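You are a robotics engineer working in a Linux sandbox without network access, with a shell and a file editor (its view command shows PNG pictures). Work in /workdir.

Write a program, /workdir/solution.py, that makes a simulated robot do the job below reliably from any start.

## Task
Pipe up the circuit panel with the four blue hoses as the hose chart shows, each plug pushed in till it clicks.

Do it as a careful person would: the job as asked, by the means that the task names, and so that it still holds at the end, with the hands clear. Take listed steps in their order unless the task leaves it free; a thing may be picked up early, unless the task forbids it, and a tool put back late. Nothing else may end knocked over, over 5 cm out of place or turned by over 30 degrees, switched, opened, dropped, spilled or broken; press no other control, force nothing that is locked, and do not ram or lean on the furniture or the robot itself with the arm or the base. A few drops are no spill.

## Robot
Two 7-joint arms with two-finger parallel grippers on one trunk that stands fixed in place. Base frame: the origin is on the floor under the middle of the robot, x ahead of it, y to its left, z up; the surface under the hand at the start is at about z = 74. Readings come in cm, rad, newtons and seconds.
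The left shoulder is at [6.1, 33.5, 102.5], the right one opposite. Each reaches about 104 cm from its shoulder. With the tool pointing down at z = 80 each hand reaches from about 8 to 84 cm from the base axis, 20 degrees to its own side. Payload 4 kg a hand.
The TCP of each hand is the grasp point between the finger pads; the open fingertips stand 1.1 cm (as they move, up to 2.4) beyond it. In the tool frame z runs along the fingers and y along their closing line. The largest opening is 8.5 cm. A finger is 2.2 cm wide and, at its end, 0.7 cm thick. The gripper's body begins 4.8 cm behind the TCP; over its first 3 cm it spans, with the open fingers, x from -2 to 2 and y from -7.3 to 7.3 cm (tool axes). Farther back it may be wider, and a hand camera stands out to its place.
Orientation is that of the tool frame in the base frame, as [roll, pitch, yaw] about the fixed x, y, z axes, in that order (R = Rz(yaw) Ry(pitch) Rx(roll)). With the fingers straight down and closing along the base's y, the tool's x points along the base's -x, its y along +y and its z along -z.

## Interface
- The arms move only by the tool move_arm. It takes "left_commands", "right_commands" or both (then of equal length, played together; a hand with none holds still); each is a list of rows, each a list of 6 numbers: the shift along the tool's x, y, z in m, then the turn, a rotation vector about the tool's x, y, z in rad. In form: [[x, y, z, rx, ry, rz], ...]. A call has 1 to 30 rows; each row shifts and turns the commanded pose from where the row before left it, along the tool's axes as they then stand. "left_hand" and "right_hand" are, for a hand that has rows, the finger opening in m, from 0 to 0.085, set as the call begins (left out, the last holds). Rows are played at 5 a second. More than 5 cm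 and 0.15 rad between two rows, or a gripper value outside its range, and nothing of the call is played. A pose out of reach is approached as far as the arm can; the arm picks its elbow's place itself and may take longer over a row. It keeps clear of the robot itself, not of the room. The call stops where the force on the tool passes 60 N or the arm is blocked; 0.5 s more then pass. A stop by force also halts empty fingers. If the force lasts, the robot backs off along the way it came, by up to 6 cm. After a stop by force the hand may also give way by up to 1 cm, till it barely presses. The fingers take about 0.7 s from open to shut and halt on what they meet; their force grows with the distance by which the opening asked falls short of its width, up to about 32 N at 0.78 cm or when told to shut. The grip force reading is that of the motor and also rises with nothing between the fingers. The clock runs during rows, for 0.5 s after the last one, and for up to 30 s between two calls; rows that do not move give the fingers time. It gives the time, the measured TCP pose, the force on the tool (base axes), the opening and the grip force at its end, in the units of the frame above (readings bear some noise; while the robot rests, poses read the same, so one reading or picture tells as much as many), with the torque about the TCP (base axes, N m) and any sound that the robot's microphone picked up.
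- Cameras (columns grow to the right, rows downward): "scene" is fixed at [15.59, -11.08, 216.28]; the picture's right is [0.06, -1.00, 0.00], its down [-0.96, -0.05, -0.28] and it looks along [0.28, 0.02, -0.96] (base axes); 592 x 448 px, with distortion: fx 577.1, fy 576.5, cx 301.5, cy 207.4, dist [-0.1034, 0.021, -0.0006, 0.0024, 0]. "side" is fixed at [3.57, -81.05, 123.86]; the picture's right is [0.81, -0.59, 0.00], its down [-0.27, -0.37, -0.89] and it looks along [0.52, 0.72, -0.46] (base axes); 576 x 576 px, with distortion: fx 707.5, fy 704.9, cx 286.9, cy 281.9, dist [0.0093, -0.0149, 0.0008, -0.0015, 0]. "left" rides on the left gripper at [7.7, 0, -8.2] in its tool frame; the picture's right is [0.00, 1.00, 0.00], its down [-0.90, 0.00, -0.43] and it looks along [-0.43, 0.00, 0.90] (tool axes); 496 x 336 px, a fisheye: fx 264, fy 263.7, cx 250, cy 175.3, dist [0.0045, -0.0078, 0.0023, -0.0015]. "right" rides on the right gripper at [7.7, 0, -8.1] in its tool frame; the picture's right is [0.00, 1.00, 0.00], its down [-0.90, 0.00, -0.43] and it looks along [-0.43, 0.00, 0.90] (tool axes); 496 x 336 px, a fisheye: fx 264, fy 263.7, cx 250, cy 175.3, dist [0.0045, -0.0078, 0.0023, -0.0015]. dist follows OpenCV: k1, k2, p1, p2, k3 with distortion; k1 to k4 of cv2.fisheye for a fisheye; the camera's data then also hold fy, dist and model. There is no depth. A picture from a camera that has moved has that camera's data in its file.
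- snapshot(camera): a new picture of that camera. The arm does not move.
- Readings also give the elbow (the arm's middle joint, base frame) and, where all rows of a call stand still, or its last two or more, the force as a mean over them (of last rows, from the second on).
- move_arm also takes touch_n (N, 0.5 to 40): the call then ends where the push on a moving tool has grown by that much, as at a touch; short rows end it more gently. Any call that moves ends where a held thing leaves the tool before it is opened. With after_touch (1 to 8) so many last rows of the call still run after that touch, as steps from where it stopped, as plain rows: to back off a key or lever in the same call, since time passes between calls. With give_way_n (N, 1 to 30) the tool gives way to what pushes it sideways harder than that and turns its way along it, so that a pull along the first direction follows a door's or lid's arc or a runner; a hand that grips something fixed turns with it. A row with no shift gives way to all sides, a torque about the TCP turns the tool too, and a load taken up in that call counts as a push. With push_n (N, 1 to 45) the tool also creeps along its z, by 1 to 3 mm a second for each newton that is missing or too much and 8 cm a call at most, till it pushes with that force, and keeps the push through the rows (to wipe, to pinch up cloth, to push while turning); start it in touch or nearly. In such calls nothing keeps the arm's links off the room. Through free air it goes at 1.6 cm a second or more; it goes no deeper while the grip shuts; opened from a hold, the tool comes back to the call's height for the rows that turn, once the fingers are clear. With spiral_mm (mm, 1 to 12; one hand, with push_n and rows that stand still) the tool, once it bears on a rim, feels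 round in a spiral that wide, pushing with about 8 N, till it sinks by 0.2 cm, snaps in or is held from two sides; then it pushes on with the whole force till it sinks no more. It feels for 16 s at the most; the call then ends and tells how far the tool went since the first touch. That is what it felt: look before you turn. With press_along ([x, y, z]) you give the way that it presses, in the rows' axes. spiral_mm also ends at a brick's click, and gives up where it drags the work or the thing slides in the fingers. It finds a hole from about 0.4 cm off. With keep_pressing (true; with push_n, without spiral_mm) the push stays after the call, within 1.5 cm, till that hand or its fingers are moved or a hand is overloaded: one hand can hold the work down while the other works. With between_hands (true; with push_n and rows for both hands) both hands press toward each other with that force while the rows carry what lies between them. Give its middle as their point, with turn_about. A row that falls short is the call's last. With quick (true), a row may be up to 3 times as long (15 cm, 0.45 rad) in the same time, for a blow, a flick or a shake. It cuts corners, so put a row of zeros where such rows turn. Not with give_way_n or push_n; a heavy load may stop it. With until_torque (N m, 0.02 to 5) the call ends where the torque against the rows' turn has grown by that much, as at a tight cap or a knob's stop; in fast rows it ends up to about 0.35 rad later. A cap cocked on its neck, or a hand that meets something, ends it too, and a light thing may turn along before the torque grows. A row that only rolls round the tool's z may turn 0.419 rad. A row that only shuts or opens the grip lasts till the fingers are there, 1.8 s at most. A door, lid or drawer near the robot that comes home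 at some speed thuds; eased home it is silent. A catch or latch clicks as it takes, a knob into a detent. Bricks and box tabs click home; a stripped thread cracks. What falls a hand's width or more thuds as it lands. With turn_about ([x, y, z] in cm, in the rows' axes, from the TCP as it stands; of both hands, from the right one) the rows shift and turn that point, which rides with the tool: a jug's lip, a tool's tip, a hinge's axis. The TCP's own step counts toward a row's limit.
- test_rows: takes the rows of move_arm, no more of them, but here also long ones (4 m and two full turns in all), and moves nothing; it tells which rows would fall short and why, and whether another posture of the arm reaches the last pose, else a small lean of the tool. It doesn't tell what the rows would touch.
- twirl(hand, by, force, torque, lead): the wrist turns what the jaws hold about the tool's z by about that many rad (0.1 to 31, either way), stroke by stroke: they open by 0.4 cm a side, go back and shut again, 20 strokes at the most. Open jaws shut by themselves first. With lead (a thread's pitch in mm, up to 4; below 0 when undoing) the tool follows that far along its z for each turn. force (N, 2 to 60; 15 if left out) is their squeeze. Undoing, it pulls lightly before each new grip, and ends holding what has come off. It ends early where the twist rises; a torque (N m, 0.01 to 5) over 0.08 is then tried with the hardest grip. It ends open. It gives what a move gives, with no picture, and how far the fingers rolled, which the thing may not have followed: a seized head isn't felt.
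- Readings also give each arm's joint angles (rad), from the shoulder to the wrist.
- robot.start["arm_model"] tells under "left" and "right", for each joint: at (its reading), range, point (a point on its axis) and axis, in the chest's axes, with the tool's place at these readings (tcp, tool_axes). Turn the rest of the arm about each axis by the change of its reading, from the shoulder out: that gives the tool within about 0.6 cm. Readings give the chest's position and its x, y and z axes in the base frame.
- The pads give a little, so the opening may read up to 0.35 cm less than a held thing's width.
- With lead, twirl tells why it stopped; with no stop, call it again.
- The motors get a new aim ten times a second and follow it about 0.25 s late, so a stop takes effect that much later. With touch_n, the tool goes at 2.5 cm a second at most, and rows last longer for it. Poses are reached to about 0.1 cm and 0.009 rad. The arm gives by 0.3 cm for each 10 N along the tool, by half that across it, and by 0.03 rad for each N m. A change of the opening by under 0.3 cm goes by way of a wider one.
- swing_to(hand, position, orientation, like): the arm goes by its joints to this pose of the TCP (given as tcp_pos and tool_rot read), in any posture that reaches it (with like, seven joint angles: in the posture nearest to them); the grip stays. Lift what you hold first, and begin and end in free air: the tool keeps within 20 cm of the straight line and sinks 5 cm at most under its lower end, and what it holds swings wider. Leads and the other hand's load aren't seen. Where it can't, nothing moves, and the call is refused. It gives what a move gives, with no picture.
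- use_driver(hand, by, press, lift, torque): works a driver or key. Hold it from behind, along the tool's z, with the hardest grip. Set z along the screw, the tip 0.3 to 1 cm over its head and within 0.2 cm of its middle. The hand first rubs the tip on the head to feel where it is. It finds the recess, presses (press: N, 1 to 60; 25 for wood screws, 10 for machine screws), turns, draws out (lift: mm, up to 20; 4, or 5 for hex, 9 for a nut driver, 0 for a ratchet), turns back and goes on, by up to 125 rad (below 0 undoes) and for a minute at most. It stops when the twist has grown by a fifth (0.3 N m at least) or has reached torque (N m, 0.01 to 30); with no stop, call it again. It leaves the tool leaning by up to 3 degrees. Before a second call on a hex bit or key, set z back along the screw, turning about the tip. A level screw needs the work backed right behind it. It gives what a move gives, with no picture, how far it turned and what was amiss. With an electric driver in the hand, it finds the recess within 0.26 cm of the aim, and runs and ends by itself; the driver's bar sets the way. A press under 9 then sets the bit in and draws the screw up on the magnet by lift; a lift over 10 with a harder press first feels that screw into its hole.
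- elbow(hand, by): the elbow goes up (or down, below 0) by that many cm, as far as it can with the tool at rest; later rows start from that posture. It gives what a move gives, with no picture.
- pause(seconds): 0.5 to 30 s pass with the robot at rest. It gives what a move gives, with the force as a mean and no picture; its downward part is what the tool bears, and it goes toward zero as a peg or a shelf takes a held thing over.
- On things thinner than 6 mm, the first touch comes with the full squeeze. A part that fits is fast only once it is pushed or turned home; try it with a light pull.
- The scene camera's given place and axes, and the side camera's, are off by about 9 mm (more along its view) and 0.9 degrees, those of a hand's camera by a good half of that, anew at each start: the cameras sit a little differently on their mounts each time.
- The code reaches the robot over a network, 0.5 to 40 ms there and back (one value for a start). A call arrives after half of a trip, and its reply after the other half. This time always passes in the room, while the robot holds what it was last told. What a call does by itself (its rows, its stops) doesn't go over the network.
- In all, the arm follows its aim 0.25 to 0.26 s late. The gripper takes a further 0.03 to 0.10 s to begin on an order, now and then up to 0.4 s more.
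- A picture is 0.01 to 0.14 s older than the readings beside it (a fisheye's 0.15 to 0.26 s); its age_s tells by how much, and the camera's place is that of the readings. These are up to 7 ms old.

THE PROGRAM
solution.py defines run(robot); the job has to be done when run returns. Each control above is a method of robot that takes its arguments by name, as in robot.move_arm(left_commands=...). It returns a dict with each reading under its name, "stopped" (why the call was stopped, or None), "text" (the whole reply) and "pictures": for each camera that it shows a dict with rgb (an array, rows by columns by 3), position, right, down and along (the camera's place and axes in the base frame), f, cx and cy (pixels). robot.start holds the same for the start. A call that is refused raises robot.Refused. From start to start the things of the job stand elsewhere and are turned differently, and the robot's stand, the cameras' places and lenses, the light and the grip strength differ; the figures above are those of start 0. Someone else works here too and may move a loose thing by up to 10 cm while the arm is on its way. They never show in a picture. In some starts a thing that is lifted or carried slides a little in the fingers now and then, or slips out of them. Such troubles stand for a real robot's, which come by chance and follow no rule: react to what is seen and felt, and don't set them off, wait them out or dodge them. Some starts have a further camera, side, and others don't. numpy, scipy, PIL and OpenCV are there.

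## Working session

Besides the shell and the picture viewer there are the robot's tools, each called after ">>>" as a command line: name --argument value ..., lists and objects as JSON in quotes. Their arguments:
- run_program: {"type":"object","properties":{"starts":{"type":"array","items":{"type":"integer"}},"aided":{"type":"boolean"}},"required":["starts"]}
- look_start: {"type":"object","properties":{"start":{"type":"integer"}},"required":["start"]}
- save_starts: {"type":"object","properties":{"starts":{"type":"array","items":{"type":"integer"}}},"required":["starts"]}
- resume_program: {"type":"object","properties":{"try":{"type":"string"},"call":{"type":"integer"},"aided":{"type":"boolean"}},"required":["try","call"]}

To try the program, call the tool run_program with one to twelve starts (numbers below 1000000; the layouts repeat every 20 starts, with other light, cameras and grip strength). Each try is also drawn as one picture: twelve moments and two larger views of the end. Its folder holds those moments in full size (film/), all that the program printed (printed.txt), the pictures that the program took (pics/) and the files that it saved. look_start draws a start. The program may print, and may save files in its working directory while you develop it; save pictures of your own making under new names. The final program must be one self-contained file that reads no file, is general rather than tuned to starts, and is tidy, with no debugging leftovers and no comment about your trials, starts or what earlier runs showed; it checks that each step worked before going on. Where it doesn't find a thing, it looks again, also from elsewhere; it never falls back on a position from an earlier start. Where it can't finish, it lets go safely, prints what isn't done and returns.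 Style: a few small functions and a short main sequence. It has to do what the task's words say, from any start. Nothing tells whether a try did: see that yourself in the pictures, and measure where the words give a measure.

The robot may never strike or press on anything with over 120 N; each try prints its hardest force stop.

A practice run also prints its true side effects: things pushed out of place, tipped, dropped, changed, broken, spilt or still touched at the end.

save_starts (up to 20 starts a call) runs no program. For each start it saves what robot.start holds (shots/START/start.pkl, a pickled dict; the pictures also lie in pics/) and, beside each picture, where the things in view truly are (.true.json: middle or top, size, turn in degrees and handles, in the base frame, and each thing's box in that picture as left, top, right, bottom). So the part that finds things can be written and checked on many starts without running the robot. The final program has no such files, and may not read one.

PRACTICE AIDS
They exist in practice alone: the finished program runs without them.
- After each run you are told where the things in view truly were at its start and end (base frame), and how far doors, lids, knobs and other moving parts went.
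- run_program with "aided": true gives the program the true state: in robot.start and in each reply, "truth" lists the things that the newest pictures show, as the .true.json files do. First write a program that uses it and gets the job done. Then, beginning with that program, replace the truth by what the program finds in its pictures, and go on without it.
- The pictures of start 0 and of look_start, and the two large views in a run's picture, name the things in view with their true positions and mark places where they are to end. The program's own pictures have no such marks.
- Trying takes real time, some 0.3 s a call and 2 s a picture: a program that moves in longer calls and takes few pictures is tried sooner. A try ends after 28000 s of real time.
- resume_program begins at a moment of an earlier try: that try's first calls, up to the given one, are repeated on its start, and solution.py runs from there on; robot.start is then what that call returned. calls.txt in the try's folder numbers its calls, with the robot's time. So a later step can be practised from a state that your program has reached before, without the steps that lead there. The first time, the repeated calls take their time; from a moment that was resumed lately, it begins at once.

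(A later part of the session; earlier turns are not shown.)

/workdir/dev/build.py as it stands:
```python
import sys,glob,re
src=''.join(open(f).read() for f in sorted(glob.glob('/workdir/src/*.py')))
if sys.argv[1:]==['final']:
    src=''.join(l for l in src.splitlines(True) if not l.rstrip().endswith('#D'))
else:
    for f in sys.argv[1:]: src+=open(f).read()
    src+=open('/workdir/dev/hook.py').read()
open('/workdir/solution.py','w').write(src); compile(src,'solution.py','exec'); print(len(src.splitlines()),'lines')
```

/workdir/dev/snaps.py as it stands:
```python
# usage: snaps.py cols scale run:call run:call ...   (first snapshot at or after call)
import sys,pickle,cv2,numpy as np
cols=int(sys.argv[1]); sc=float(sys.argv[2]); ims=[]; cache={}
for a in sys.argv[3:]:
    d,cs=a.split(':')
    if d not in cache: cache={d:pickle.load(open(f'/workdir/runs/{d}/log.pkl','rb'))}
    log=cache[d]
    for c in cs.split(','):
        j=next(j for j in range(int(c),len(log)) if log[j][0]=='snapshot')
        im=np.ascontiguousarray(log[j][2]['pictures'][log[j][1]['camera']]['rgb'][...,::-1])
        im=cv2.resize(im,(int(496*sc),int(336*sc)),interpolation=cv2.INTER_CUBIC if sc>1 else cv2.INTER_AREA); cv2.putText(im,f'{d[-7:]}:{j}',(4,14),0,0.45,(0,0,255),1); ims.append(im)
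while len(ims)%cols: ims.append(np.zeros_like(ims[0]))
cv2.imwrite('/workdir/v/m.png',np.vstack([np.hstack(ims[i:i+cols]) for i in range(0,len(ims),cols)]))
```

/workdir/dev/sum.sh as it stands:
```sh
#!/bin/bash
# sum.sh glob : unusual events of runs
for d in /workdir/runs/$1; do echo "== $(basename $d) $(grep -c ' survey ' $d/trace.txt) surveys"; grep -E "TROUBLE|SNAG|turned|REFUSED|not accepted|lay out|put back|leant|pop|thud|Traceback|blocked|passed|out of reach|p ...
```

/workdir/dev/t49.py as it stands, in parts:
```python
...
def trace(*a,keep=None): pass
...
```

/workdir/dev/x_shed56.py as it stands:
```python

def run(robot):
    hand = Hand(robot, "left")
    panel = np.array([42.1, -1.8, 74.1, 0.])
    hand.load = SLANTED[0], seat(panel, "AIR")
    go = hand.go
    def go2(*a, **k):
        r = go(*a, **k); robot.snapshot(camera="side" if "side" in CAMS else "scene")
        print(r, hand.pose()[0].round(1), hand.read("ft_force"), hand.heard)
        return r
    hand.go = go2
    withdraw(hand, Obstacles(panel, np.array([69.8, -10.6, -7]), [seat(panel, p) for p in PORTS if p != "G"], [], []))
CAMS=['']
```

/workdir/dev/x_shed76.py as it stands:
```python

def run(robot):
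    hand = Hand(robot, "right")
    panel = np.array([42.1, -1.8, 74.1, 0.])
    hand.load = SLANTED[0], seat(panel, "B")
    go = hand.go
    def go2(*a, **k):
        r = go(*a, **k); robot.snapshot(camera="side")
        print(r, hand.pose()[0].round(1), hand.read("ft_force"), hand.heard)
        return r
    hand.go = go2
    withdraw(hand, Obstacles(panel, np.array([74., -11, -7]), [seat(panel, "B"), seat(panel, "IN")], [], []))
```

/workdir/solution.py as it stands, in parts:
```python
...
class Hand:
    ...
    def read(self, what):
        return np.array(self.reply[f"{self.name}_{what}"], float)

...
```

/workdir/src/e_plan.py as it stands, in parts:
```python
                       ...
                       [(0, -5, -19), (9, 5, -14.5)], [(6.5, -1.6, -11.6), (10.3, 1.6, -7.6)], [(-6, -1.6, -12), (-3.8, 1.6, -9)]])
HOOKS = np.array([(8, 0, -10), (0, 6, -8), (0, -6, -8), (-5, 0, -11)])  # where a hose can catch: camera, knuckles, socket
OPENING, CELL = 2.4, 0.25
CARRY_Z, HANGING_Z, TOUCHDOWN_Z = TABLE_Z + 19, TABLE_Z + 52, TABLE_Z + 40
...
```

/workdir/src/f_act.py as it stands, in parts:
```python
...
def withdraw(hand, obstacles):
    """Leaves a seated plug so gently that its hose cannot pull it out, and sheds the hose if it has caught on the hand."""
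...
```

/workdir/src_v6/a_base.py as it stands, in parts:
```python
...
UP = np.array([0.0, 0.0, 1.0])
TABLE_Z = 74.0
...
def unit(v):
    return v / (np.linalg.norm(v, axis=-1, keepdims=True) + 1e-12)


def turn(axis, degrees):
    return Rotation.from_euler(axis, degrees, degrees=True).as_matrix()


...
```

>>> resume_program --try "019_start74" --call 289

```text
start 74: the program ran to its end; ended at 877 s after 8 calls; force stops 0; side effects: none; picture: runs/024_start74/film.png
truly, at the start (base frame, cm): air hose middle [40.8, 33.5, 74.3]; hose plug middle [28.4, 37.8, 74.6], turned -99.0 degrees; hose plug middle [27.6, 33.1, 74.6], turned -99.0 degrees; air hose middle [31.0, 21.8, 74.3]; hose plug middle [27.3, 15.6, 74.6], turned -101.0 degrees; hose plug middle [26.3, 10.9, 74.6], turned -101.0 degrees; air hose middle [37.9, -28.4, 74.3]; hose plug middle [24.4, -28.8, 74.6], turned -68.0 degrees; hose plug middle [26.2, -33.3, 74.6], turned -68.0 degrees; air hose middle [42.1, -54.6, 74.3]; hose plug middle [33.3, -44.9, 74.6], turned -127.0 degrees; hose plug middle [30.4, -48.7, 74.6], turned -127.0 degrees; light switch rocker middle [88.6, 37.0, 114.3], turned to 7.0 degrees (shut -7.0, open 7.0); hose chart middle [72.7, -7.5, 87.3], turned -84.0 degrees
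truly, at the end (base frame, cm): air hose middle [52.8, 25.0, 78.4]; hose plug middle [47.8, 13.5, 81.4], turned -31.0 degrees; hose plug middle [45.2, 40.5, 74.6], turned -156.0 degrees; air hose middle [39.6, 7.4, 80.8]; hose plug middle [37.1, -1.7, 81.0], turned -98.0 degrees; hose plug middle [48.1, 1.5, 82.0], turned -89.0 degrees; air hose middle [41.3, -13.4, 81.0]; hose plug middle [37.1, -14.8, 80.4], turned -66.0 degrees; hose plug middle [37.1, -6.8, 81.0], turned -138.0 degrees; air hose middle [42.1, -19.3, 81.4]; hose plug middle [37.1, -20.8, 80.4], turned -68.0 degrees; hose plug middle [48.1, -11.5, 82.0], turned -141.0 degrees
truly, parts that move: light switch rocker turns from -7 (shut) to 7 (open) degrees: 7 at the start, 7 to 7 on the way, 7 at the end
True [ 40.5  15.3 103.4] [ 0.   0.7 -0.1] []
True [ 42.   20.9 124.8] [-0.4  0.   0.5] []
sim 877 real 1221 cpu 1
```

```bash
cd /workdir && python dev/snaps.py 3 1.0 019_start74:273,275,279,286,301,305
```

```text
(no output)
```

View /workdir/v/m.png

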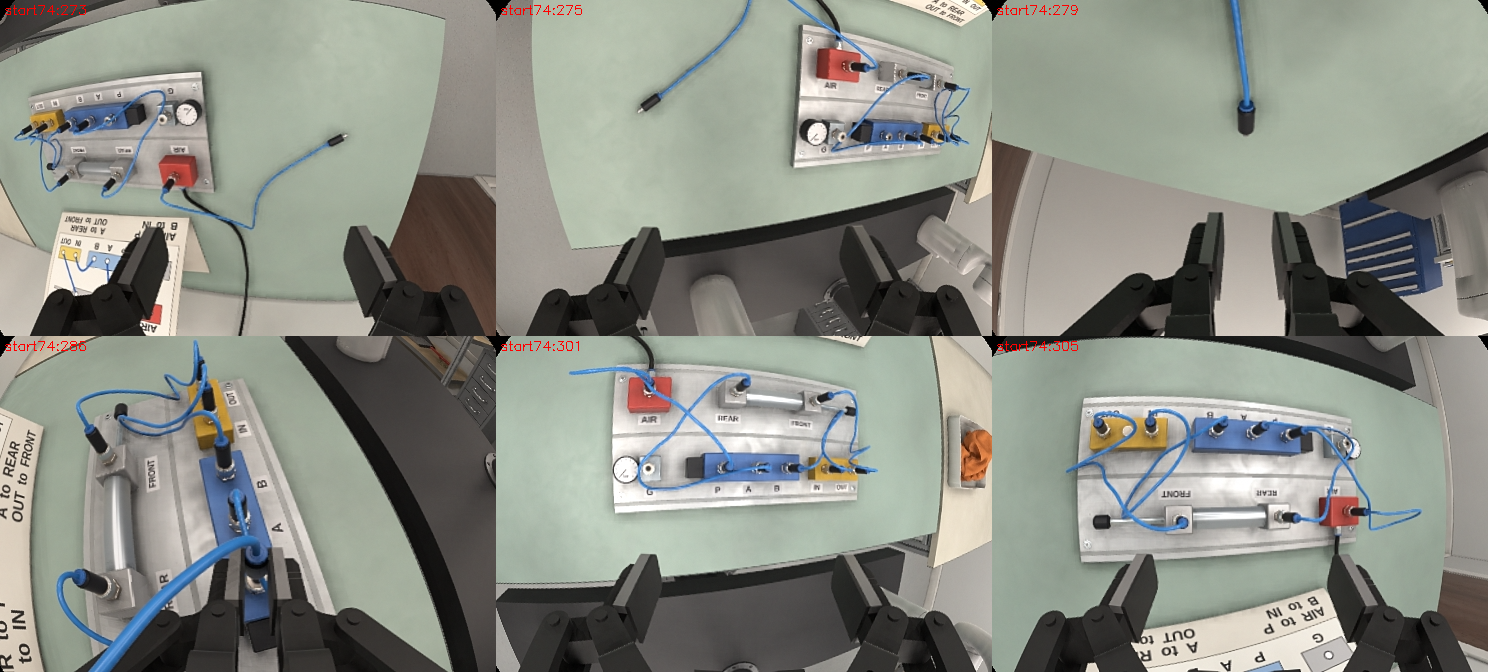

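```bash
cd /workdir && python - <<'E'
f='src/e_plan.py'; s=open(f).read()
s=s.replace('''HOOKS = np.array([(8, 0, -10), (0, 6, -8), (0, -6, -8), (-5, 0, -11)])  # where a hose can catch: camera, knuckles, socket
''','''# Where a hose can catch on the hand: camera, knuckles, socket, corners of the wrist plate.
HOOKS = np.array([(8, 0, -10), (0, 6, -8), (0, -6, -8), (-5, 0, -11), (4.5, 4.5, -17), (4.5, -4.5, -17)])
''')
open(f,'w').write(s)
E
sed -n '/^def hook_on/,/^def let_go/p' src/f_act.py; python dev/build.py; python -m pyflakes solution.py 2>/dev/null | head; python dev/t47.py 019/76:96 2>&1 | tail -12 | cut -c1-200
```

```text
def hook_on(hand):
    """The corner of the hand on which a taut hose has caught, and the way it pulls."""
    hand.pause(1)
    force, moment = (hand.read(what) @ hand.pose()[1] for what in ("ft_force", "moment"))
    return HOOKS[np.linalg.norm(np.cross(HOOKS, force) - 100 * moment, axis=1).argmin()], unit(hand.read("ft_force"))


def shedding_paths(hand, foot):
    """Paths that slacken a caught loop and draw the hook out of it sideways; a hook on top is rolled toward the loop first."""
    (hook, pull), (p, R) = hook_on(hand), hand.pose()
    side, taut = unit(hook * [1, 1, 0]), p + R @ hook - foot
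    trace("SNAG", hook, pull, taut, hand.read("ft_force"))  #D
    for roll in sorted((0, 70, -70, 110, -110), key=lambda roll: abs(roll) / 70 + (UP - pull) @ R @ turn("z", roll) @ side):
        rolled = R @ turn("z", roll)
        away = unit(unit(taut) - 1.3 * rolled @ side)
        slack = np.maximum(foot + (np.linalg.norm(taut) - 4) * away - rolled @ hook, [-np.inf, -np.inf, p[2]])
        yield [(slack, rolled), (slack + 6 * away + 12 * UP, rolled)]


def withdraw(hand, obstacles):
    """Leaves a seated plug so gently that its hose cannot pull it out, and sheds the hose if it has caught on the hand."""
    pose, (grip, anchor) = hand.pose(), hand.load
    foot, path = (grip.place(*pose)[:3] + anchor[:3]) / 2 + PLUG_TAIL * UP, leaving_path(pose, 6)
    hand.rest(width=OPENING)
    hand.load = None
    hand.go(backed(pose, 2.3, 0.3), step=0.5, touch_n=6)
    for _ in range(4):
        if hand.go(*path, step=0.3, touch_n=3):
            return
        if not hand.reply["stopped"]:
            path = [backed(hand.pose(), -3, 14)]
            trace("SNAG reach")  #D
        elif shed := next((shed for shed in shedding_paths(hand, foot) if obstacles.clear(*shed[0]) and hand.can_go(shed)), None):
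            hand.go(shed[0], step=1, touch_n=4)
            path = shed[1:]
    hand.go(*path, step=1)


def let_go(hand, width=OPENING):
1357 lines
019/76:96 second None []
   lay out [('right', 3.2, [-0.4, -16.2], [-2.5, -28.9, 224.0]), ('right', 3.2, [-0.4, -16.2], [-2.5, -28.9, 224.0]), ('right', 3.2, [-0.4, -16.2], [-2.5, -28.9, 224.0])] 15
```

```bash
cd /workdir && python - <<'E'
f='src/f_act.py'; s=open(f).read()
old=s[s.index("    side, taut = unit(hook * [1, 1, 0]), p + R @ hook - foot"):s.index("def withdraw(")]
new='''    side, taut = unit(hook * [1, 1, 0]), p + R @ hook - foot
    reach = np.linalg.norm(taut) - 3.5
    trace("SNAG", hook, pull, taut, hand.read("ft_force"))  #D
    for roll in sorted((0, 70, -70, 110, -110), key=lambda roll: abs(roll) / 70 + (UP - pull) @ R @ turn("z", roll) @ side):
        rolled = R @ turn("z", roll)
        away = unit(unit(taut) - 1.3 * rolled @ side)
        height = max(reach * away[2], TABLE_Z + 14.5 + rolled[2] @ hook - foot[2])
        slack = foot + np.r_[np.sqrt(max(reach ** 2 - height ** 2, 25)) * unit(away[:2]), height] - rolled @ hook
        yield [(slack, rolled), (slack + 6 * away + 12 * UP, rolled)]


'''
s=s.replace(old,new); open(f,'w').write(s)
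E
sed -i 's/np.array(\[74., -11, -7\])/np.array([69.8, -10.6, -7])/' dev/x_shed76.py; python dev/build.py dev/x_shed76.py
```

```text
1371 lines
```

>>> resume_program --try "019_start76" --call 75

```text
start 76: the program ran to its end; ended at 223 s after 12 calls; force stops 0; side effects: none; picture: runs/025_start76/film.png
truly, at the start (base frame, cm): air hose middle [55.0, 35.4, 74.3]; hose plug middle [41.9, 37.2, 74.6], turned -87.0 degrees; hose plug middle [42.2, 32.4, 74.6], turned -87.0 degrees; air hose middle [44.8, 26.3, 74.3]; hose plug middle [32.0, 29.1, 74.6], turned -91.0 degrees; hose plug middle [31.9, 24.3, 74.6], turned -91.0 degrees; air hose middle [42.3, -20.5, 76.1]; hose plug middle [30.1, -23.7, 74.6], turned -62.0 degrees; hose plug middle [32.4, -27.9, 74.6], turned -62.0 degrees; air hose middle [53.2, -38.2, 74.3]; hose plug middle [40.6, -41.8, 74.6], turned -64.0 degrees; hose plug middle [42.7, -46.1, 74.6], turned -64.0 degrees; hose chart middle [79.5, -11.8, 87.3], turned -97.0 degrees
truly, at the end (base frame, cm): air hose middle [55.0, 35.4, 74.3]; hose plug middle [41.9, 37.2, 74.6], turned -87.0 degrees; hose plug middle [42.2, 32.4, 74.6], turned -87.0 degrees; air hose middle [44.8, 26.3, 74.3]; hose plug middle [32.0, 29.1, 74.6], turned -91.0 degrees; hose plug middle [31.9, 24.3, 74.6], turned -91.0 degrees; air hose middle [39.7, -18.4, 86.3]; hose plug middle [42.1, -14.8, 80.4], turned -158.0 degrees; hose plug middle [42.1, -6.9, 81.1], turned -152.0 degrees; air hose middle [53.2, -38.3, 74.3]; hose plug middle [40.6, -41.8, 74.6], turned -64.0 degrees; hose plug middle [42.7, -46.1, 74.6], turned -64.0 degrees; hose chart middle [79.5, -11.8, 87.3], turned -97.0 degrees
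True [ 42.1 -18.4  84. ] [0.3 0.4 0.1] []
False [ 42.1 -21.4  87.6] [ 0.9  1.8 -0.8] []
True [ 58.3 -13.   88.4] [ 0.   0.3 -0.4] []
True [ 62.9 -16.8 102.7] [ 0.3 -0.4 -0.4] []
sim 224 real 71 cpu 0
```

```bash
cd /workdir && grep SNAG runs/025_start76/trace.txt; python dev/build.py dev/x_shed56.py
```

```text
#6 t=204 r=41 SNAG [ 0. -6. -8.] [ 0.49  0.86 -0.16] [ -6.06 -17.     9.62] [ 1.2  2.1 -0.4]
1372 lines
```

>>> resume_program --try "012_start56" --call 242

```text
start 56: the program ran to its end; ended at 642 s after 12 calls; force stops 0; side effects: none; picture: runs/026_start56/film.png
truly, at the start (base frame, cm): air hose middle [55.0, 35.4, 74.3]; hose plug middle [41.9, 37.2, 74.6], turned -87.0 degrees; hose plug middle [42.2, 32.4, 74.6], turned -87.0 degrees; air hose middle [44.8, 26.3, 74.3]; hose plug middle [32.0, 29.1, 74.6], turned -91.0 degrees; hose plug middle [31.9, 24.3, 74.6], turned -91.0 degrees; air hose middle [42.3, -20.5, 76.1]; hose plug middle [30.1, -23.7, 74.6], turned -62.0 degrees; hose plug middle [32.4, -27.9, 74.6], turned -62.0 degrees; air hose middle [53.2, -38.2, 74.3]; hose plug middle [40.6, -41.8, 74.6], turned -64.0 degrees; hose plug middle [42.7, -46.1, 74.6], turned -64.0 degrees
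truly, at the end (base frame, cm): air hose middle [45.4, 12.9, 89.1]; hose plug middle [52.8, 13.5, 81.4], turned -25.0 degrees; hose plug middle [42.1, 3.2, 81.0], turned -98.0 degrees; air hose middle [50.6, -6.6, 87.3]; hose plug middle [53.1, 1.5, 82.0], turned -75.0 degrees; hose plug middle [42.1, -1.8, 81.0], turned -23.0 degrees; air hose middle [49.2, -11.2, 81.4]; hose plug middle [42.1, -14.8, 80.4], turned -152.0 degrees; hose plug middle [42.1, -6.8, 81.0], turned 23.0 degrees; air hose middle [47.0, -18.5, 82.2]; hose plug middle [42.1, -20.8, 80.4], turned -82.0 degrees; hose plug middle [53.1, -11.5, 82.0], turned -133.0 degrees
True [44.2  6.7 83.8] [ 0.4  0.9 -0.6] []
False [46.   9.7 87.4] [ 0.1 -1.7 -1.5] []
True [28.1  9.  90.1] [ 0.3  0.4 -0.7] []
True [ 24.4  11.6 106.5] [ 0.7  0.3 -0.5] []
sim 642 real 69 cpu 0
```

```bash
cd /workdir && python dev/build.py && cp -r src src_v7; df -h /workdir | tail -1
```

```text
1359 lines
/dev/vda        252G  3.1G   79G   4% /
```

>>> run_program --starts '[60,61,67,68,69,71,73,77,96,94,90,92]'

```text
start 60: the program ran to its end; ended at 743 s after 270 calls; force stops 0; side effects: none; picture: runs/027_start60/film.png
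truly, at the start (base frame, cm): air hose middle [53.7, 35.9, 74.3]; hose plug middle [40.6, 34.7, 74.6], turned -74.0 degrees; hose plug middle [41.9, 30.0, 74.6], turned -74.0 degrees; air hose middle [50.2, 23.9, 74.3]; hose plug middle [37.1, 23.1, 74.6], turned -76.0 degrees; hose plug middle [38.3, 18.5, 74.6], turned -76.0 degrees; air hose middle [61.3, -35.7, 74.3]; hose plug middle [48.2, -36.5, 74.6], turned -76.0 degrees; hose plug middle [49.4, -41.1, 74.6], turned -76.0 degrees; air hose middle [48.2, -42.4, 74.3]; hose plug middle [35.2, -40.8, 74.6], turned -50.0 degrees; hose plug middle [38.2, -44.5, 74.6], turned -50.0 degrees
truly, at the end (base frame, cm): air hose middle [58.0, -1.2, 86.2]; hose plug middle [57.8, 8.5, 81.4], turned -59.0 degrees; hose plug middle [47.1, -1.8, 81.0], turned -97.0 degrees; air hose middle [55.2, -11.2, 88.7]; hose plug middle [58.0, -3.5, 82.1], turned -73.0 degrees; hose plug middle [47.1, -6.8, 81.0], turned -7.0 degrees; air hose middle [54.8, -16.2, 81.7]; hose plug middle [47.1, -11.8, 81.0], turned -111.0 degrees; hose plug middle [47.1, -19.9, 80.5], turned 38.0 degrees; air hose middle [55.6, -26.5, 81.0]; hose plug middle [58.1, -16.5, 82.0], turned -129.0 degrees; hose plug middle [47.1, -25.8, 80.4], turned -10.0 degrees
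truly, parts that move: light switch rocker turns from -7 (shut) to 7 (open) degrees: 7 at the start, 7 to 7 on the way, 7 at the end
REAR to A is done.
B to IN is done.
FRONT to OUT is done.
AIR to P is done.
sim 743 real 1334 cpu 66

start 61: the program ran to its end; ended at 870 s after 308 calls; force stops 0; side effects: none; picture: runs/027_start61/film.png
truly, at the start (base frame, cm): air hose middle [54.1, 24.2, 74.4]; hose plug middle [44.8, 33.6, 74.7], turned -124.0 degrees; hose plug middle [42.0, 29.2, 74.7], turned -119.0 degrees; air hose middle [45.7, 28.4, 74.7]; hose plug middle [33.5, 26.4, 74.6], turned 95.0 degrees; hose plug middle [34.4, 21.8, 74.6], turned 120.0 degrees; air hose middle [41.5, -37.9, 74.3]; hose plug middle [30.3, -30.7, 74.6], turned -113.0 degrees; hose plug middle [28.8, -35.4, 74.6], turned -113.0 degrees; air hose middle [54.0, -41.9, 74.4]; hose plug middle [41.4, -46.1, 74.7], turned -66.0 degrees; hose plug middle [44.1, -50.3, 74.6], turned -59.0 degrees; hose chart middle [77.4, -16.8, 87.3], turned -106.0 degrees
truly, at the end (base frame, cm): air hose middle [48.5, -6.1, 82.0]; hose plug middle [53.0, -3.6, 82.1], turned -25.0 degrees; hose plug middle [42.1, -6.8, 81.0], turned 97.0 degrees; air hose middle [48.4, 1.6, 81.2]; hose plug middle [52.8, 8.5, 81.4], turned 130.0 degrees; hose plug middle [42.1, -1.8, 81.0], turned -158.0 degrees; air hose middle [46.1, -13.5, 79.9]; hose plug middle [42.1, -11.8, 81.0], turned -82.0 degrees; hose plug middle [42.1, -19.8, 80.4], turned -154.0 degrees; air hose middle [52.7, -25.4, 81.1]; hose plug middle [53.1, -16.5, 82.0], turned -150.0 degrees; hose plug middle [42.1, -25.7, 80.4], turned 7.0 degrees
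FRONT to OUT is done.
B to IN is done.
REAR to A is done.
AIR to P is done.
sim 870 real 1551 cpu 80

start 67: the program ran to its end; ended at 889 s after 296 calls; force stops 0; side effects: none; picture: runs/027_start67/film.png
truly, at the start (base frame, cm): air hose middle [51.9, 41.6, 74.3]; hose plug middle [38.9, 42.9, 74.6], turned -85.0 degrees; hose plug middle [39.3, 38.1, 74.6], turned -85.0 degrees; air hose middle [57.3, 31.5, 74.3]; hose plug middle [44.9, 35.8, 74.6], turned -99.0 degrees; hose plug middle [44.2, 31.1, 74.6], turned -98.0 degrees; air hose middle [52.1, -24.8, 74.3]; hose plug middle [38.8, -24.1, 74.6], turned -78.0 degrees; hose plug middle [39.8, -28.8, 74.7], turned -78.0 degrees; air hose middle [41.6, -30.9, 74.3]; hose plug middle [29.0, -27.3, 74.6], turned -54.0 degrees; hose plug middle [31.9, -31.2, 74.6], turned -53.0 degrees; hose chart middle [72.3, -7.2, 87.3], turned -83.0 degrees
truly, at the end (base frame, cm): air hose middle [47.4, 15.9, 82.1]; hose plug middle [42.1, 8.2, 81.0], turned 158.0 degrees; hose plug middle [52.8, 18.5, 81.4], turned -31.0 degrees; air hose middle [49.9, 9.3, 81.6]; hose plug middle [42.1, 3.2, 81.0], turned 156.0 degrees; hose plug middle [53.1, 6.5, 82.0], turned -42.0 degrees; air hose middle [52.0, -15.8, 81.5]; hose plug middle [42.1, -15.8, 80.4], turned -128.0 degrees; hose plug middle [53.1, -6.5, 82.0], turned -131.0 degrees; air hose middle [37.0, -5.5, 79.7]; hose plug middle [42.1, -1.8, 81.0], turned 20.0 degrees; hose plug middle [42.1, -9.8, 80.4], turned -132.0 degrees
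FRONT to OUT is done.
B to IN is done.
REAR to A is done.
AIR to P is done.
sim 889 real 1512 cpu 126

start 68: the program ran to its end; ended at 1784 s after 574 calls; force stops 0; side effects: none; picture: runs/027_start68/film.png
truly, at the start (base frame, cm): air hose middle [52.1, 49.9, 74.3]; hose plug middle [38.9, 49.0, 74.6], turned -75.0 degrees; hose plug middle [40.2, 44.3, 74.6], turned -75.0 degrees; air hose middle [48.9, 38.9, 74.3]; hose plug middle [35.8, 38.0, 74.6], turned -75.0 degrees; hose plug middle [37.1, 33.3, 74.6], turned -75.0 degrees; air hose middle [54.9, -23.2, 74.3]; hose plug middle [42.0, -20.4, 74.6], turned -88.0 degrees; hose plug middle [42.1, -25.2, 74.6], turned -88.0 degrees; air hose middle [41.1, -32.4, 74.3]; hose plug middle [28.3, -29.1, 74.6], turned -94.0 degrees; hose plug middle [28.0, -33.9, 74.6], turned -94.0 degrees; hose chart middle [67.1, -0.5, 87.3], turned -101.0 degrees
truly, at the end (base frame, cm): air hose middle [41.8, 3.8, 80.9]; hose plug middle [37.1, 8.2, 81.0], turned 46.0 degrees; hose plug middle [48.1, 11.5, 82.1], turned -172.0 degrees; air hose middle [43.4, 13.4, 82.1]; hose plug middle [47.8, 23.6, 81.5], turned 127.0 degrees; hose plug middle [37.1, 13.2, 81.0], turned -38.0 degrees; air hose middle [39.4, -1.3, 80.7]; hose plug middle [37.1, -4.8, 80.4], turned 100.0 degrees; hose plug middle [37.1, 3.2, 81.1], turned 25.0 degrees; air hose middle [47.4, -10.2, 81.7]; hose plug middle [37.1, -10.8, 80.4], turned -112.0 degrees; hose plug middle [48.1, -1.5, 82.0], turned -157.0 degrees; orange t-shirt middle [45.2, -70.9, 78.0]
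truly, parts that move: light switch rocker turns from -7 (shut) to 7 (open) degrees: 7 at the start, 7 to 7 on the way, 7 at the end
FRONT to OUT is done.
B to IN is done.
REAR to A is done.
AIR to P is done.
sim 1784 real 3074 cpu 228

start 69: the program ran to its end; ended at 1010 s after 341 calls; force stops 0; side effects: none; picture: runs/027_start69/film.png
truly, at the start (base frame, cm): air hose middle [49.3, 50.2, 74.3]; hose plug middle [37.0, 55.4, 74.6], turned -106.0 degrees; hose plug middle [36.7, 52.0, 74.7], turned -109.0 degrees; air hose middle [47.1, 46.6, 74.3]; hose plug middle [34.1, 45.6, 74.6], turned -74.0 degrees; hose plug middle [35.0, 41.6, 74.6], turned -79.0 degrees; air hose middle [53.3, -25.0, 74.3]; hose plug middle [43.4, -16.4, 74.6], turned -120.0 degrees; hose plug middle [41.0, -20.5, 74.6], turned -120.0 degrees; air hose middle [42.7, -13.5, 75.2]; hose plug middle [30.4, -17.9, 74.6], turned -56.0 degrees; hose plug middle [33.1, -21.9, 74.6], turned -56.0 degrees; hose chart middle [78.7, 6.2, 87.3], turned -92.0 degrees
truly, at the end (base frame, cm): air hose middle [49.4, 28.2, 81.3]; hose plug middle [42.1, 18.2, 81.0], turned 171.0 degrees; hose plug middle [52.8, 28.5, 81.4], turned -67.0 degrees; air hose middle [49.0, 17.0, 81.6]; hose plug middle [42.1, 13.2, 81.0], turned 114.0 degrees; hose plug middle [53.1, 16.5, 82.1], turned -49.0 degrees; air hose middle [44.0, -1.7, 81.7]; hose plug middle [42.1, -5.8, 80.4], turned -68.0 degrees; hose plug middle [53.1, 3.5, 82.0], turned -158.0 degrees; air hose middle [46.0, 3.0, 80.3]; hose plug middle [42.1, 0.2, 80.4], turned 10.0 degrees; hose plug middle [42.1, 8.2, 81.0], turned 47.0 degrees; orange t-shirt middle [50.2, -65.9, 78.0]
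B to IN is done.
REAR to A is done.
AIR to P is done.
FRONT to OUT is done.
sim 1010 real 1678 cpu 108

start 71: the program ran to its end; ended at 829 s after 279 calls; force stops 0; side effects: none; picture: runs/027_start71/film.png
truly, at the start (base frame, cm): air hose middle [51.6, 32.7, 74.3]; hose plug middle [38.4, 32.2, 74.6], turned -77.0 degrees; hose plug middle [39.5, 27.6, 74.6], turned -77.0 degrees; air hose middle [39.9, 20.4, 74.3]; hose plug middle [27.4, 24.6, 74.6], turned -98.0 degrees; hose plug middle [26.7, 19.9, 74.6], turned -98.0 degrees; air hose middle [46.0, -34.7, 74.3]; hose plug middle [32.6, -34.8, 74.6], turned -71.0 degrees; hose plug middle [34.2, -39.3, 74.6], turned -71.0 degrees; air hose middle [42.7, -49.9, 74.3]; hose plug middle [29.6, -49.2, 74.6], turned -83.0 degrees; hose plug middle [30.2, -53.9, 74.6], turned -83.0 degrees; hose chart middle [68.3, -13.1, 87.3], turned -100.0 degrees; light switch rocker middle [88.5, 32.0, 114.3], turned to 7.0 degrees (shut -7.0, open 7.0)
truly, at the end (base frame, cm): air hose middle [42.2, 0.4, 82.6]; hose plug middle [37.1, -1.8, 81.0], turned 173.0 degrees; hose plug middle [47.8, 8.5, 81.4], turned -9.0 degrees; air hose middle [45.1, -1.1, 81.1]; hose plug middle [37.1, -6.8, 81.0], turned 112.0 degrees; hose plug middle [48.2, -3.4, 82.1], turned -57.0 degrees; air hose middle [32.8, -19.9, 80.7]; hose plug middle [37.1, -19.8, 80.4], turned 21.0 degrees; hose plug middle [37.1, -11.8, 81.0], turned -131.0 degrees; air hose middle [46.1, -25.0, 81.3]; hose plug middle [48.1, -16.5, 82.0], turned -157.0 degrees; hose plug middle [37.1, -25.8, 80.4], turned 98.0 degrees
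truly, parts that move: light switch rocker turns from -7 (shut) to 7 (open) degrees: 7 at the start, 7 to 7 on the way, 7 at the end
FRONT to OUT is done.
B to IN is done.
REAR to A is done.
AIR to P is done.
sim 829 real 1465 cpu 98

start 73: the program ran to its end; ended at 756 s after 258 calls; force stops 0; side effects: none; picture: runs/027_start73/film.png
truly, at the start (base frame, cm): air hose middle [42.9, 51.4, 74.3]; hose plug middle [29.7, 51.9, 74.6], turned -82.0 degrees; hose plug middle [30.4, 47.2, 74.6], turned -82.0 degrees; air hose middle [36.0, 37.6, 74.3]; hose plug middle [24.1, 35.4, 74.6], turned -84.0 degrees; hose plug middle [24.6, 30.6, 74.6], turned -84.0 degrees; air hose middle [49.5, -15.2, 74.3]; hose plug middle [36.2, -12.8, 74.6], turned -78.0 degrees; hose plug middle [37.2, -17.5, 74.6], turned -78.0 degrees; air hose middle [45.9, -28.9, 74.3]; hose plug middle [34.9, -21.6, 74.6], turned -113.0 degrees; hose plug middle [33.0, -26.0, 74.6], turned -113.0 degrees; hose chart middle [71.3, 4.6, 87.3], turned -105.0 degrees
truly, at the end (base frame, cm): air hose middle [40.8, 23.9, 82.1]; hose plug middle [37.1, 18.2, 81.0], turned 113.0 degrees; hose plug middle [47.8, 28.5, 81.4], turned -34.0 degrees; air hose middle [42.0, 19.1, 81.8]; hose plug middle [48.1, 16.5, 82.0], turned -64.0 degrees; hose plug middle [37.1, 13.2, 81.0], turned -67.0 degrees; air hose middle [37.4, 6.6, 81.3]; hose plug middle [37.1, 0.2, 80.4], turned -155.0 degrees; hose plug middle [37.1, 8.2, 81.0], turned -5.0 degrees; air hose middle [47.8, -5.1, 81.7]; hose plug middle [37.1, -5.9, 80.5], turned -112.0 degrees; hose plug middle [48.1, 3.5, 82.0], turned -134.0 degrees; orange t-shirt middle [45.2, -65.9, 78.0]; shirt basket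 middle [45.0, -65.5, 76.5], turned -90.0 degrees
FRONT to OUT is done.
B to IN is done.
REAR to A is done.
AIR to P is done.
sim 756 real 1292 cpu 88

start 77: the program ran to its end; ended at 812 s after 279 calls; force stops 0; side effects: none; picture: runs/027_start77/film.png
truly, at the start (base frame, cm): air hose middle [45.8, 40.3, 74.3]; hose plug middle [33.3, 44.3, 74.6], turned -98.0 degrees; hose plug middle [32.6, 39.6, 74.6], turned -97.0 degrees; air hose middle [40.9, 29.0, 74.3]; hose plug middle [30.6, 23.9, 74.6], turned -72.0 degrees; hose plug middle [32.1, 19.3, 74.6], turned -72.0 degrees; air hose middle [53.5, -29.3, 74.3]; hose plug middle [40.9, -25.6, 74.6], turned -96.0 degrees; hose plug middle [40.4, -30.4, 74.6], turned -96.0 degrees; air hose middle [47.9, -43.7, 74.3]; hose plug middle [38.7, -34.3, 74.6], turned -125.0 degrees; hose plug middle [36.0, -38.2, 74.6], turned -125.0 degrees; hose chart middle [74.0, -6.2, 87.3], turned -91.0 degrees
truly, at the end (base frame, cm): air hose middle [50.0, 9.8, 81.6]; hose plug middle [42.1, 8.2, 81.0], turned -179.0 degrees; hose plug middle [52.8, 18.5, 81.4], turned 7.0 degrees; air hose middle [47.2, 3.3, 82.3]; hose plug middle [42.1, 3.2, 81.0], turned 171.0 degrees; hose plug middle [53.1, 6.6, 82.0], turned -50.0 degrees; air hose middle [47.6, -1.7, 81.3]; hose plug middle [42.1, -1.8, 81.0], turned -51.0 degrees; hose plug middle [42.1, -9.8, 80.4], turned -113.0 degrees; air hose middle [53.0, -15.0, 81.8]; hose plug middle [42.1, -15.8, 80.4], turned -126.0 degrees; hose plug middle [53.1, -6.5, 82.0], turned -157.0 degrees
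truly, parts that move: light switch rocker turns from -7 (shut) to 7 (open) degrees: 7 at the start, 7 to 7 on the way, 7 at the end
FRONT to OUT is done.
B to IN is done.
REAR to A is done.
AIR to P is done.
sim 812 real 1359 cpu 103

start 96: the program ran to its end; ended at 730 s after 261 calls; force stops 0; side effects: none; picture: runs/027_start96/film.png
truly, at the start (base frame, cm): air hose middle [55.0, 35.4, 74.3]; hose plug middle [41.9, 37.2, 74.6], turned -87.0 degrees; hose plug middle [42.2, 32.4, 74.6], turned -87.0 degrees; air hose middle [44.8, 26.3, 74.3]; hose plug middle [32.0, 29.1, 74.6], turned -91.0 degrees; hose plug middle [31.9, 24.3, 74.6], turned -91.0 degrees; air hose middle [42.3, -20.5, 76.1]; hose plug middle [30.1, -23.7, 74.6], turned -62.0 degrees; hose plug middle [32.4, -27.9, 74.6], turned -62.0 degrees; air hose middle [53.2, -38.2, 74.3]; hose plug middle [40.6, -41.8, 74.6], turned -64.0 degrees; hose plug middle [42.7, -46.1, 74.6], turned -64.0 degrees; hose chart middle [79.5, -11.8, 87.3], turned -97.0 degrees
truly, at the end (base frame, cm): air hose middle [47.4, 9.8, 81.2]; hose plug middle [42.1, 3.2, 81.0], turned 113.0 degrees; hose plug middle [52.8, 13.5, 81.4], turned -27.0 degrees; air hose middle [50.1, 4.3, 81.5]; hose plug middle [42.1, -1.8, 81.0], turned 158.0 degrees; hose plug middle [53.1, 1.5, 82.0], turned -49.0 degrees; air hose middle [36.0, -13.8, 80.2]; hose plug middle [42.1, -14.8, 80.4], turned -7.0 degrees; hose plug middle [42.1, -6.8, 81.0], turned -134.0 degrees; air hose middle [53.3, -20.1, 81.4]; hose plug middle [53.1, -11.5, 82.0], turned -131.0 degrees; hose plug middle [42.1, -20.8, 80.4], turned 9.0 degrees
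B to IN is done.
FRONT to OUT is done.
REAR to A is done.
AIR to P is done.
sim 730 real 1253 cpu 71

start 94: the program ran to its end; ended at 926 s after 324 calls; force stops 0; side effects: none; picture: runs/027_start94/film.png
truly, at the start (base frame, cm): air hose middle [40.8, 33.5, 74.3]; hose plug middle [28.3, 37.8, 74.6], turned -99.0 degrees; hose plug middle [27.6, 33.1, 74.6], turned -99.0 degrees; air hose middle [31.0, 21.8, 74.3]; hose plug middle [27.3, 15.6, 74.6], turned -101.0 degrees; hose plug middle [26.3, 10.9, 74.6], turned -101.0 degrees; air hose middle [37.9, -28.4, 74.3]; hose plug middle [24.4, -28.8, 74.6], turned -68.0 degrees; hose plug middle [26.2, -33.3, 74.6], turned -68.0 degrees; air hose middle [42.1, -54.6, 74.3]; hose plug middle [33.3, -44.8, 74.6], turned -127.0 degrees; hose plug middle [30.4, -48.7, 74.6], turned -127.0 degrees; hose chart middle [72.7, -7.5, 87.3], turned -84.0 degrees
truly, at the end (base frame, cm): air hose middle [39.5, 9.2, 81.0]; hose plug middle [47.8, 13.5, 81.4], turned -30.0 degrees; hose plug middle [37.1, 3.2, 81.0], turned -67.0 degrees; air hose middle [36.5, 2.4, 80.5]; hose plug middle [37.1, -1.8, 81.0], turned -23.0 degrees; hose plug middle [48.1, 1.5, 82.0], turned 22.0 degrees; air hose middle [48.3, -20.1, 81.2]; hose plug middle [48.1, -11.5, 82.0], turned -112.0 degrees; hose plug middle [37.1, -20.8, 80.4], turned 25.0 degrees; air hose middle [41.2, -8.3, 80.2]; hose plug middle [37.1, -6.8, 81.0], turned -96.0 degrees; hose plug middle [37.1, -14.8, 80.4], turned -150.0 degrees
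truly, parts that move: light switch rocker turns from -7 (shut) to 7 (open) degrees: 7 at the start, 7 to 7 on the way, 7 at the end
REAR to A is done.
B to IN is done.
AIR to P is done.
FRONT to OUT is done.
sim 926 real 1634 cpu 108

start 90: the program ran to its end; ended at 818 s after 273 calls; force stops 0; side effects: none; picture: runs/027_start90/film.png
truly, at the start (base frame, cm): air hose middle [44.3, 50.2, 74.3]; hose plug middle [31.2, 48.7, 74.6], turned -73.0 degrees; hose plug middle [32.6, 44.1, 74.6], turned -73.0 degrees; air hose middle [39.3, 32.1, 74.3]; hose plug middle [26.7, 35.1, 74.6], turned -96.0 degrees; hose plug middle [26.1, 30.3, 74.6], turned -96.0 degrees; air hose middle [37.4, -18.0, 74.3]; hose plug middle [23.9, -18.9, 74.6], turned -57.0 degrees; hose plug middle [26.6, -22.9, 74.6], turned -57.0 degrees; air hose middle [41.8, -43.8, 74.3]; hose plug middle [32.3, -34.7, 74.6], turned -123.0 degrees; hose plug middle [29.7, -38.7, 74.6], turned -123.0 degrees; hose chart middle [67.9, -2.4, 87.3], turned -104.0 degrees
truly, at the end (base frame, cm): air hose middle [39.5, 23.4, 84.6]; hose plug middle [47.8, 23.5, 81.4], turned -30.0 degrees; hose plug middle [37.1, 13.2, 81.0], turned -111.0 degrees; air hose middle [37.7, 11.7, 81.8]; hose plug middle [48.1, 11.5, 82.0], turned -29.0 degrees; hose plug middle [37.1, 8.2, 81.0], turned -157.0 degrees; air hose middle [32.4, -1.3, 81.2]; hose plug middle [37.0, 3.2, 81.1], turned -83.0 degrees; hose plug middle [37.1, -4.8, 80.4], turned 29.0 degrees; air hose middle [45.0, -5.9, 82.6]; hose plug middle [37.1, -10.8, 80.4], turned 158.0 degrees; hose plug middle [48.1, -1.4, 82.1], turned -49.0 degrees; orange t-shirt middle [45.2, -70.9, 78.0]
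FRONT to OUT is done.
B to IN is done.
REAR to A is done.
AIR to P is done.
sim 818 real 1426 cpu 89

start 92: the program ran to its end; ended at 772 s after 269 calls; force stops 0; side effects: none; picture: runs/027_start92/film.png
truly, at the start (base frame, cm): air hose middle [48.1, 58.0, 74.3]; hose plug middle [35.3, 54.7, 74.6], turned -65.0 degrees; hose plug middle [37.3, 50.4, 74.6], turned -65.0 degrees; air hose middle [41.1, 36.8, 74.3]; hose plug middle [30.6, 35.3, 74.6], turned -103.0 degrees; hose plug middle [29.4, 30.6, 74.6], turned -103.0 degrees; air hose middle [61.0, -22.9, 74.3]; hose plug middle [49.5, -16.5, 74.6], turned -108.0 degrees; hose plug middle [48.0, -21.1, 74.6], turned -108.0 degrees; air hose middle [50.9, -27.3, 74.3]; hose plug middle [37.4, -27.0, 74.6], turned -60.0 degrees; hose plug middle [39.9, -31.2, 74.6], turned -60.0 degrees; hose chart middle [79.4, 13.2, 87.3], turned -79.0 degrees
truly, at the end (base frame, cm): air hose middle [52.7, 18.9, 86.9]; hose plug middle [52.8, 28.5, 81.4], turned -51.0 degrees; hose plug middle [42.1, 18.2, 81.0], turned -96.0 degrees; air hose middle [53.6, 10.1, 84.4]; hose plug middle [53.1, 16.6, 82.1], turned -169.0 degrees; hose plug middle [42.1, 13.3, 81.1], turned 177.0 degrees; air hose middle [49.7, 4.3, 81.6]; hose plug middle [42.1, 8.2, 81.0], turned -92.0 degrees; hose plug middle [42.1, 0.2, 80.4], turned 68.0 degrees; air hose middle [51.8, -4.7, 82.0]; hose plug middle [42.1, -5.7, 80.4], turned 174.0 degrees; hose plug middle [53.1, 3.6, 82.0], turned -116.0 degrees; orange t-shirt middle [50.2, -65.9, 78.0]
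truly, parts that move: light switch rocker turns from -7 (shut) to 7 (open) degrees: 7 at the start, 7 to 7 on the way, 7 at the end
REAR to A is done.
B to IN is done.
AIR to P is done.
FRONT to OUT is done.
sim 772 real 1403 cpu 81
```

```bash
cd /workdir; W=140 dev/sum.sh '027*' | grep -v "REFUSED\|not accepted"; dev/sum.sh '027*' | grep -c "not accepted"
```

```text
== 027_start60 9 surveys
#162 pushed [ 0.2 0.03 -0.49] [] 4.2
== 027_start61 10 surveys
#188 pushed [ 0.04 0.06 -0.48] [] 9.9
#199 pushed [-0.03 0.09 -1.1 ] [] 5.9
#210 pushed [-0.09 0.05 -1.07] [] 6.2
#211 TROUBLE the plug does not click
#211 put back None
#215 > swing_to ['heard: thud']
== 027_start67 11 surveys
#63 lay out right 2.69 [ 2.14 -42.34 0.65 333.53 0 ] [ 0.93 -38.98 0.65 272 0 ] True
#82 lay out right 2.83 [ 1.74 -39.61 0.65 319.82 0 ] [ 4.53 -38.6 0.65 280 0 ] True
== 027_start68 22 surveys
#75 pushed [ 0.03 -0.13 -0.75] [] 17.7
#86 pushed [ 0.1 -0.28 -2.01] [] 8.9
#88 TROUBLE the plug was lost or caught on the way
#100 lay out left 1.64 [ -9.22 -21.69 0.65 -10 0 ] [ -3.01 -33.84 0.65 224 0 ] True
#121 lay out left 1.43 [ -1.32 -31.38 0.65 344.87 0 ] [ -2.7 -30.86 0.65 304 0 ] True
#142 lay out left 1.78 [ -2.85 -30.97 0.65 334.91 0 ] [-10.85 -31.89 0.65 248 0 ] True
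#163 lay out left 2.04 [-10.8 -31.76 0.65 299.94 0 ] [ -7 -33.14 0.65 216 0 ] True
#184 lay out left 2.56 [ -5.53 -31.74 0.65 321.72 0 ] [ -2.7 -30.86 0.65 224 0 ] True
#205 lay out left 2.69 [ -2.08 -29.23 0.65 337.03 0 ] [ 1.03 -33.98 0.65 232 0 ] True
#225 lay out right 2.87 [ 2 -32.83 0.65 323.56 0 ] [ 11.42 -28.37 0.65 296 0 ] True
#343 pushed [ 0.44 0.46 -0.38] [] 6.7
#346 TROUBLE the plug has turned too far in the fingers
#347 put back [ -2.06 26.81 0.65 208 0 ]
#376 pushed [-0.05 -0.22 -1.03] [] 6.4
#380 turned -15
#387 pushed [-0 -0.09 -1.14] [] 3.8
#391 turned -15
#398 pushed [-0.12 -0.36 -2.15] [] 7.4
#399 TROUBLE the plug does not click
#410 lay out left 8.48 [ 3.44 34.5 0.55 4.64 0 ] [ -0.63 41.76 0.65 128 0 ] False
#428 lay out left 8.14 [ 13.2 36.99 0.65 342.92 0 ] [ 3.84 26.09 0.65 288 0 ] True
#432 TROUBLE something lies under the fingers
#443 lay out left 6.36 [16.03 33.62 0.65 68.36 0 ] [ 7.97 32.44 0.65 112 0 ] True
== 027_start69 13 surveys
#40 TROUBLE the plug was lost or caught on the way
#58 > move_arm the held thing left the tool
#58 TROUBLE the plug was lost or caught on the way
#111 TROUBLE the plug has turned too far in the fingers
#112 put back [-10.44 -38.96 0.65 248 0 ]
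#241 lay out left 4.84 [ 10.53 28.47 0.55 110.23 0 ] [-1.2 24.45 0.65 80 0 ] False
== 027_start71 10 surveys
#64 lay out right 1.83 [ 13.9 -29.72 0.65 330.18 0 ] [ 1.06 -33.98 0.65 232 0 ] True
== 027_start73 9 surveys
== 027_start77 10 surveys
#63 lay out right 2.83 [ 11.01 -36.2 0.65 275.83 0 ] [ 8.11 -37.73 0.65 288 0 ] True
== 027_start90 9 surveys
#50 pushed [ 0.18 -0.19 0.13] [] 4.1
== 027_start92 9 surveys
#130 turned 45
#135 SNAG reach
#188 pushed [-0.11 -0.13 -0.05] [] 17.9
== 027_start94 12 surveys
#40 > move_arm the held thing left the tool
#40 TROUBLE the plug was lost or caught on the way
#107 lay out right 8.15 [ -0.96 -28.99 0.55 162.93 0 ] [ 3.85 -29.82 0.65 200 0 ] False
#197 TROUBLE no arm gets there
#198 put back [-10.75 11.1 0.65 248 0 ]
== 027_start96 9 surveys
8
```

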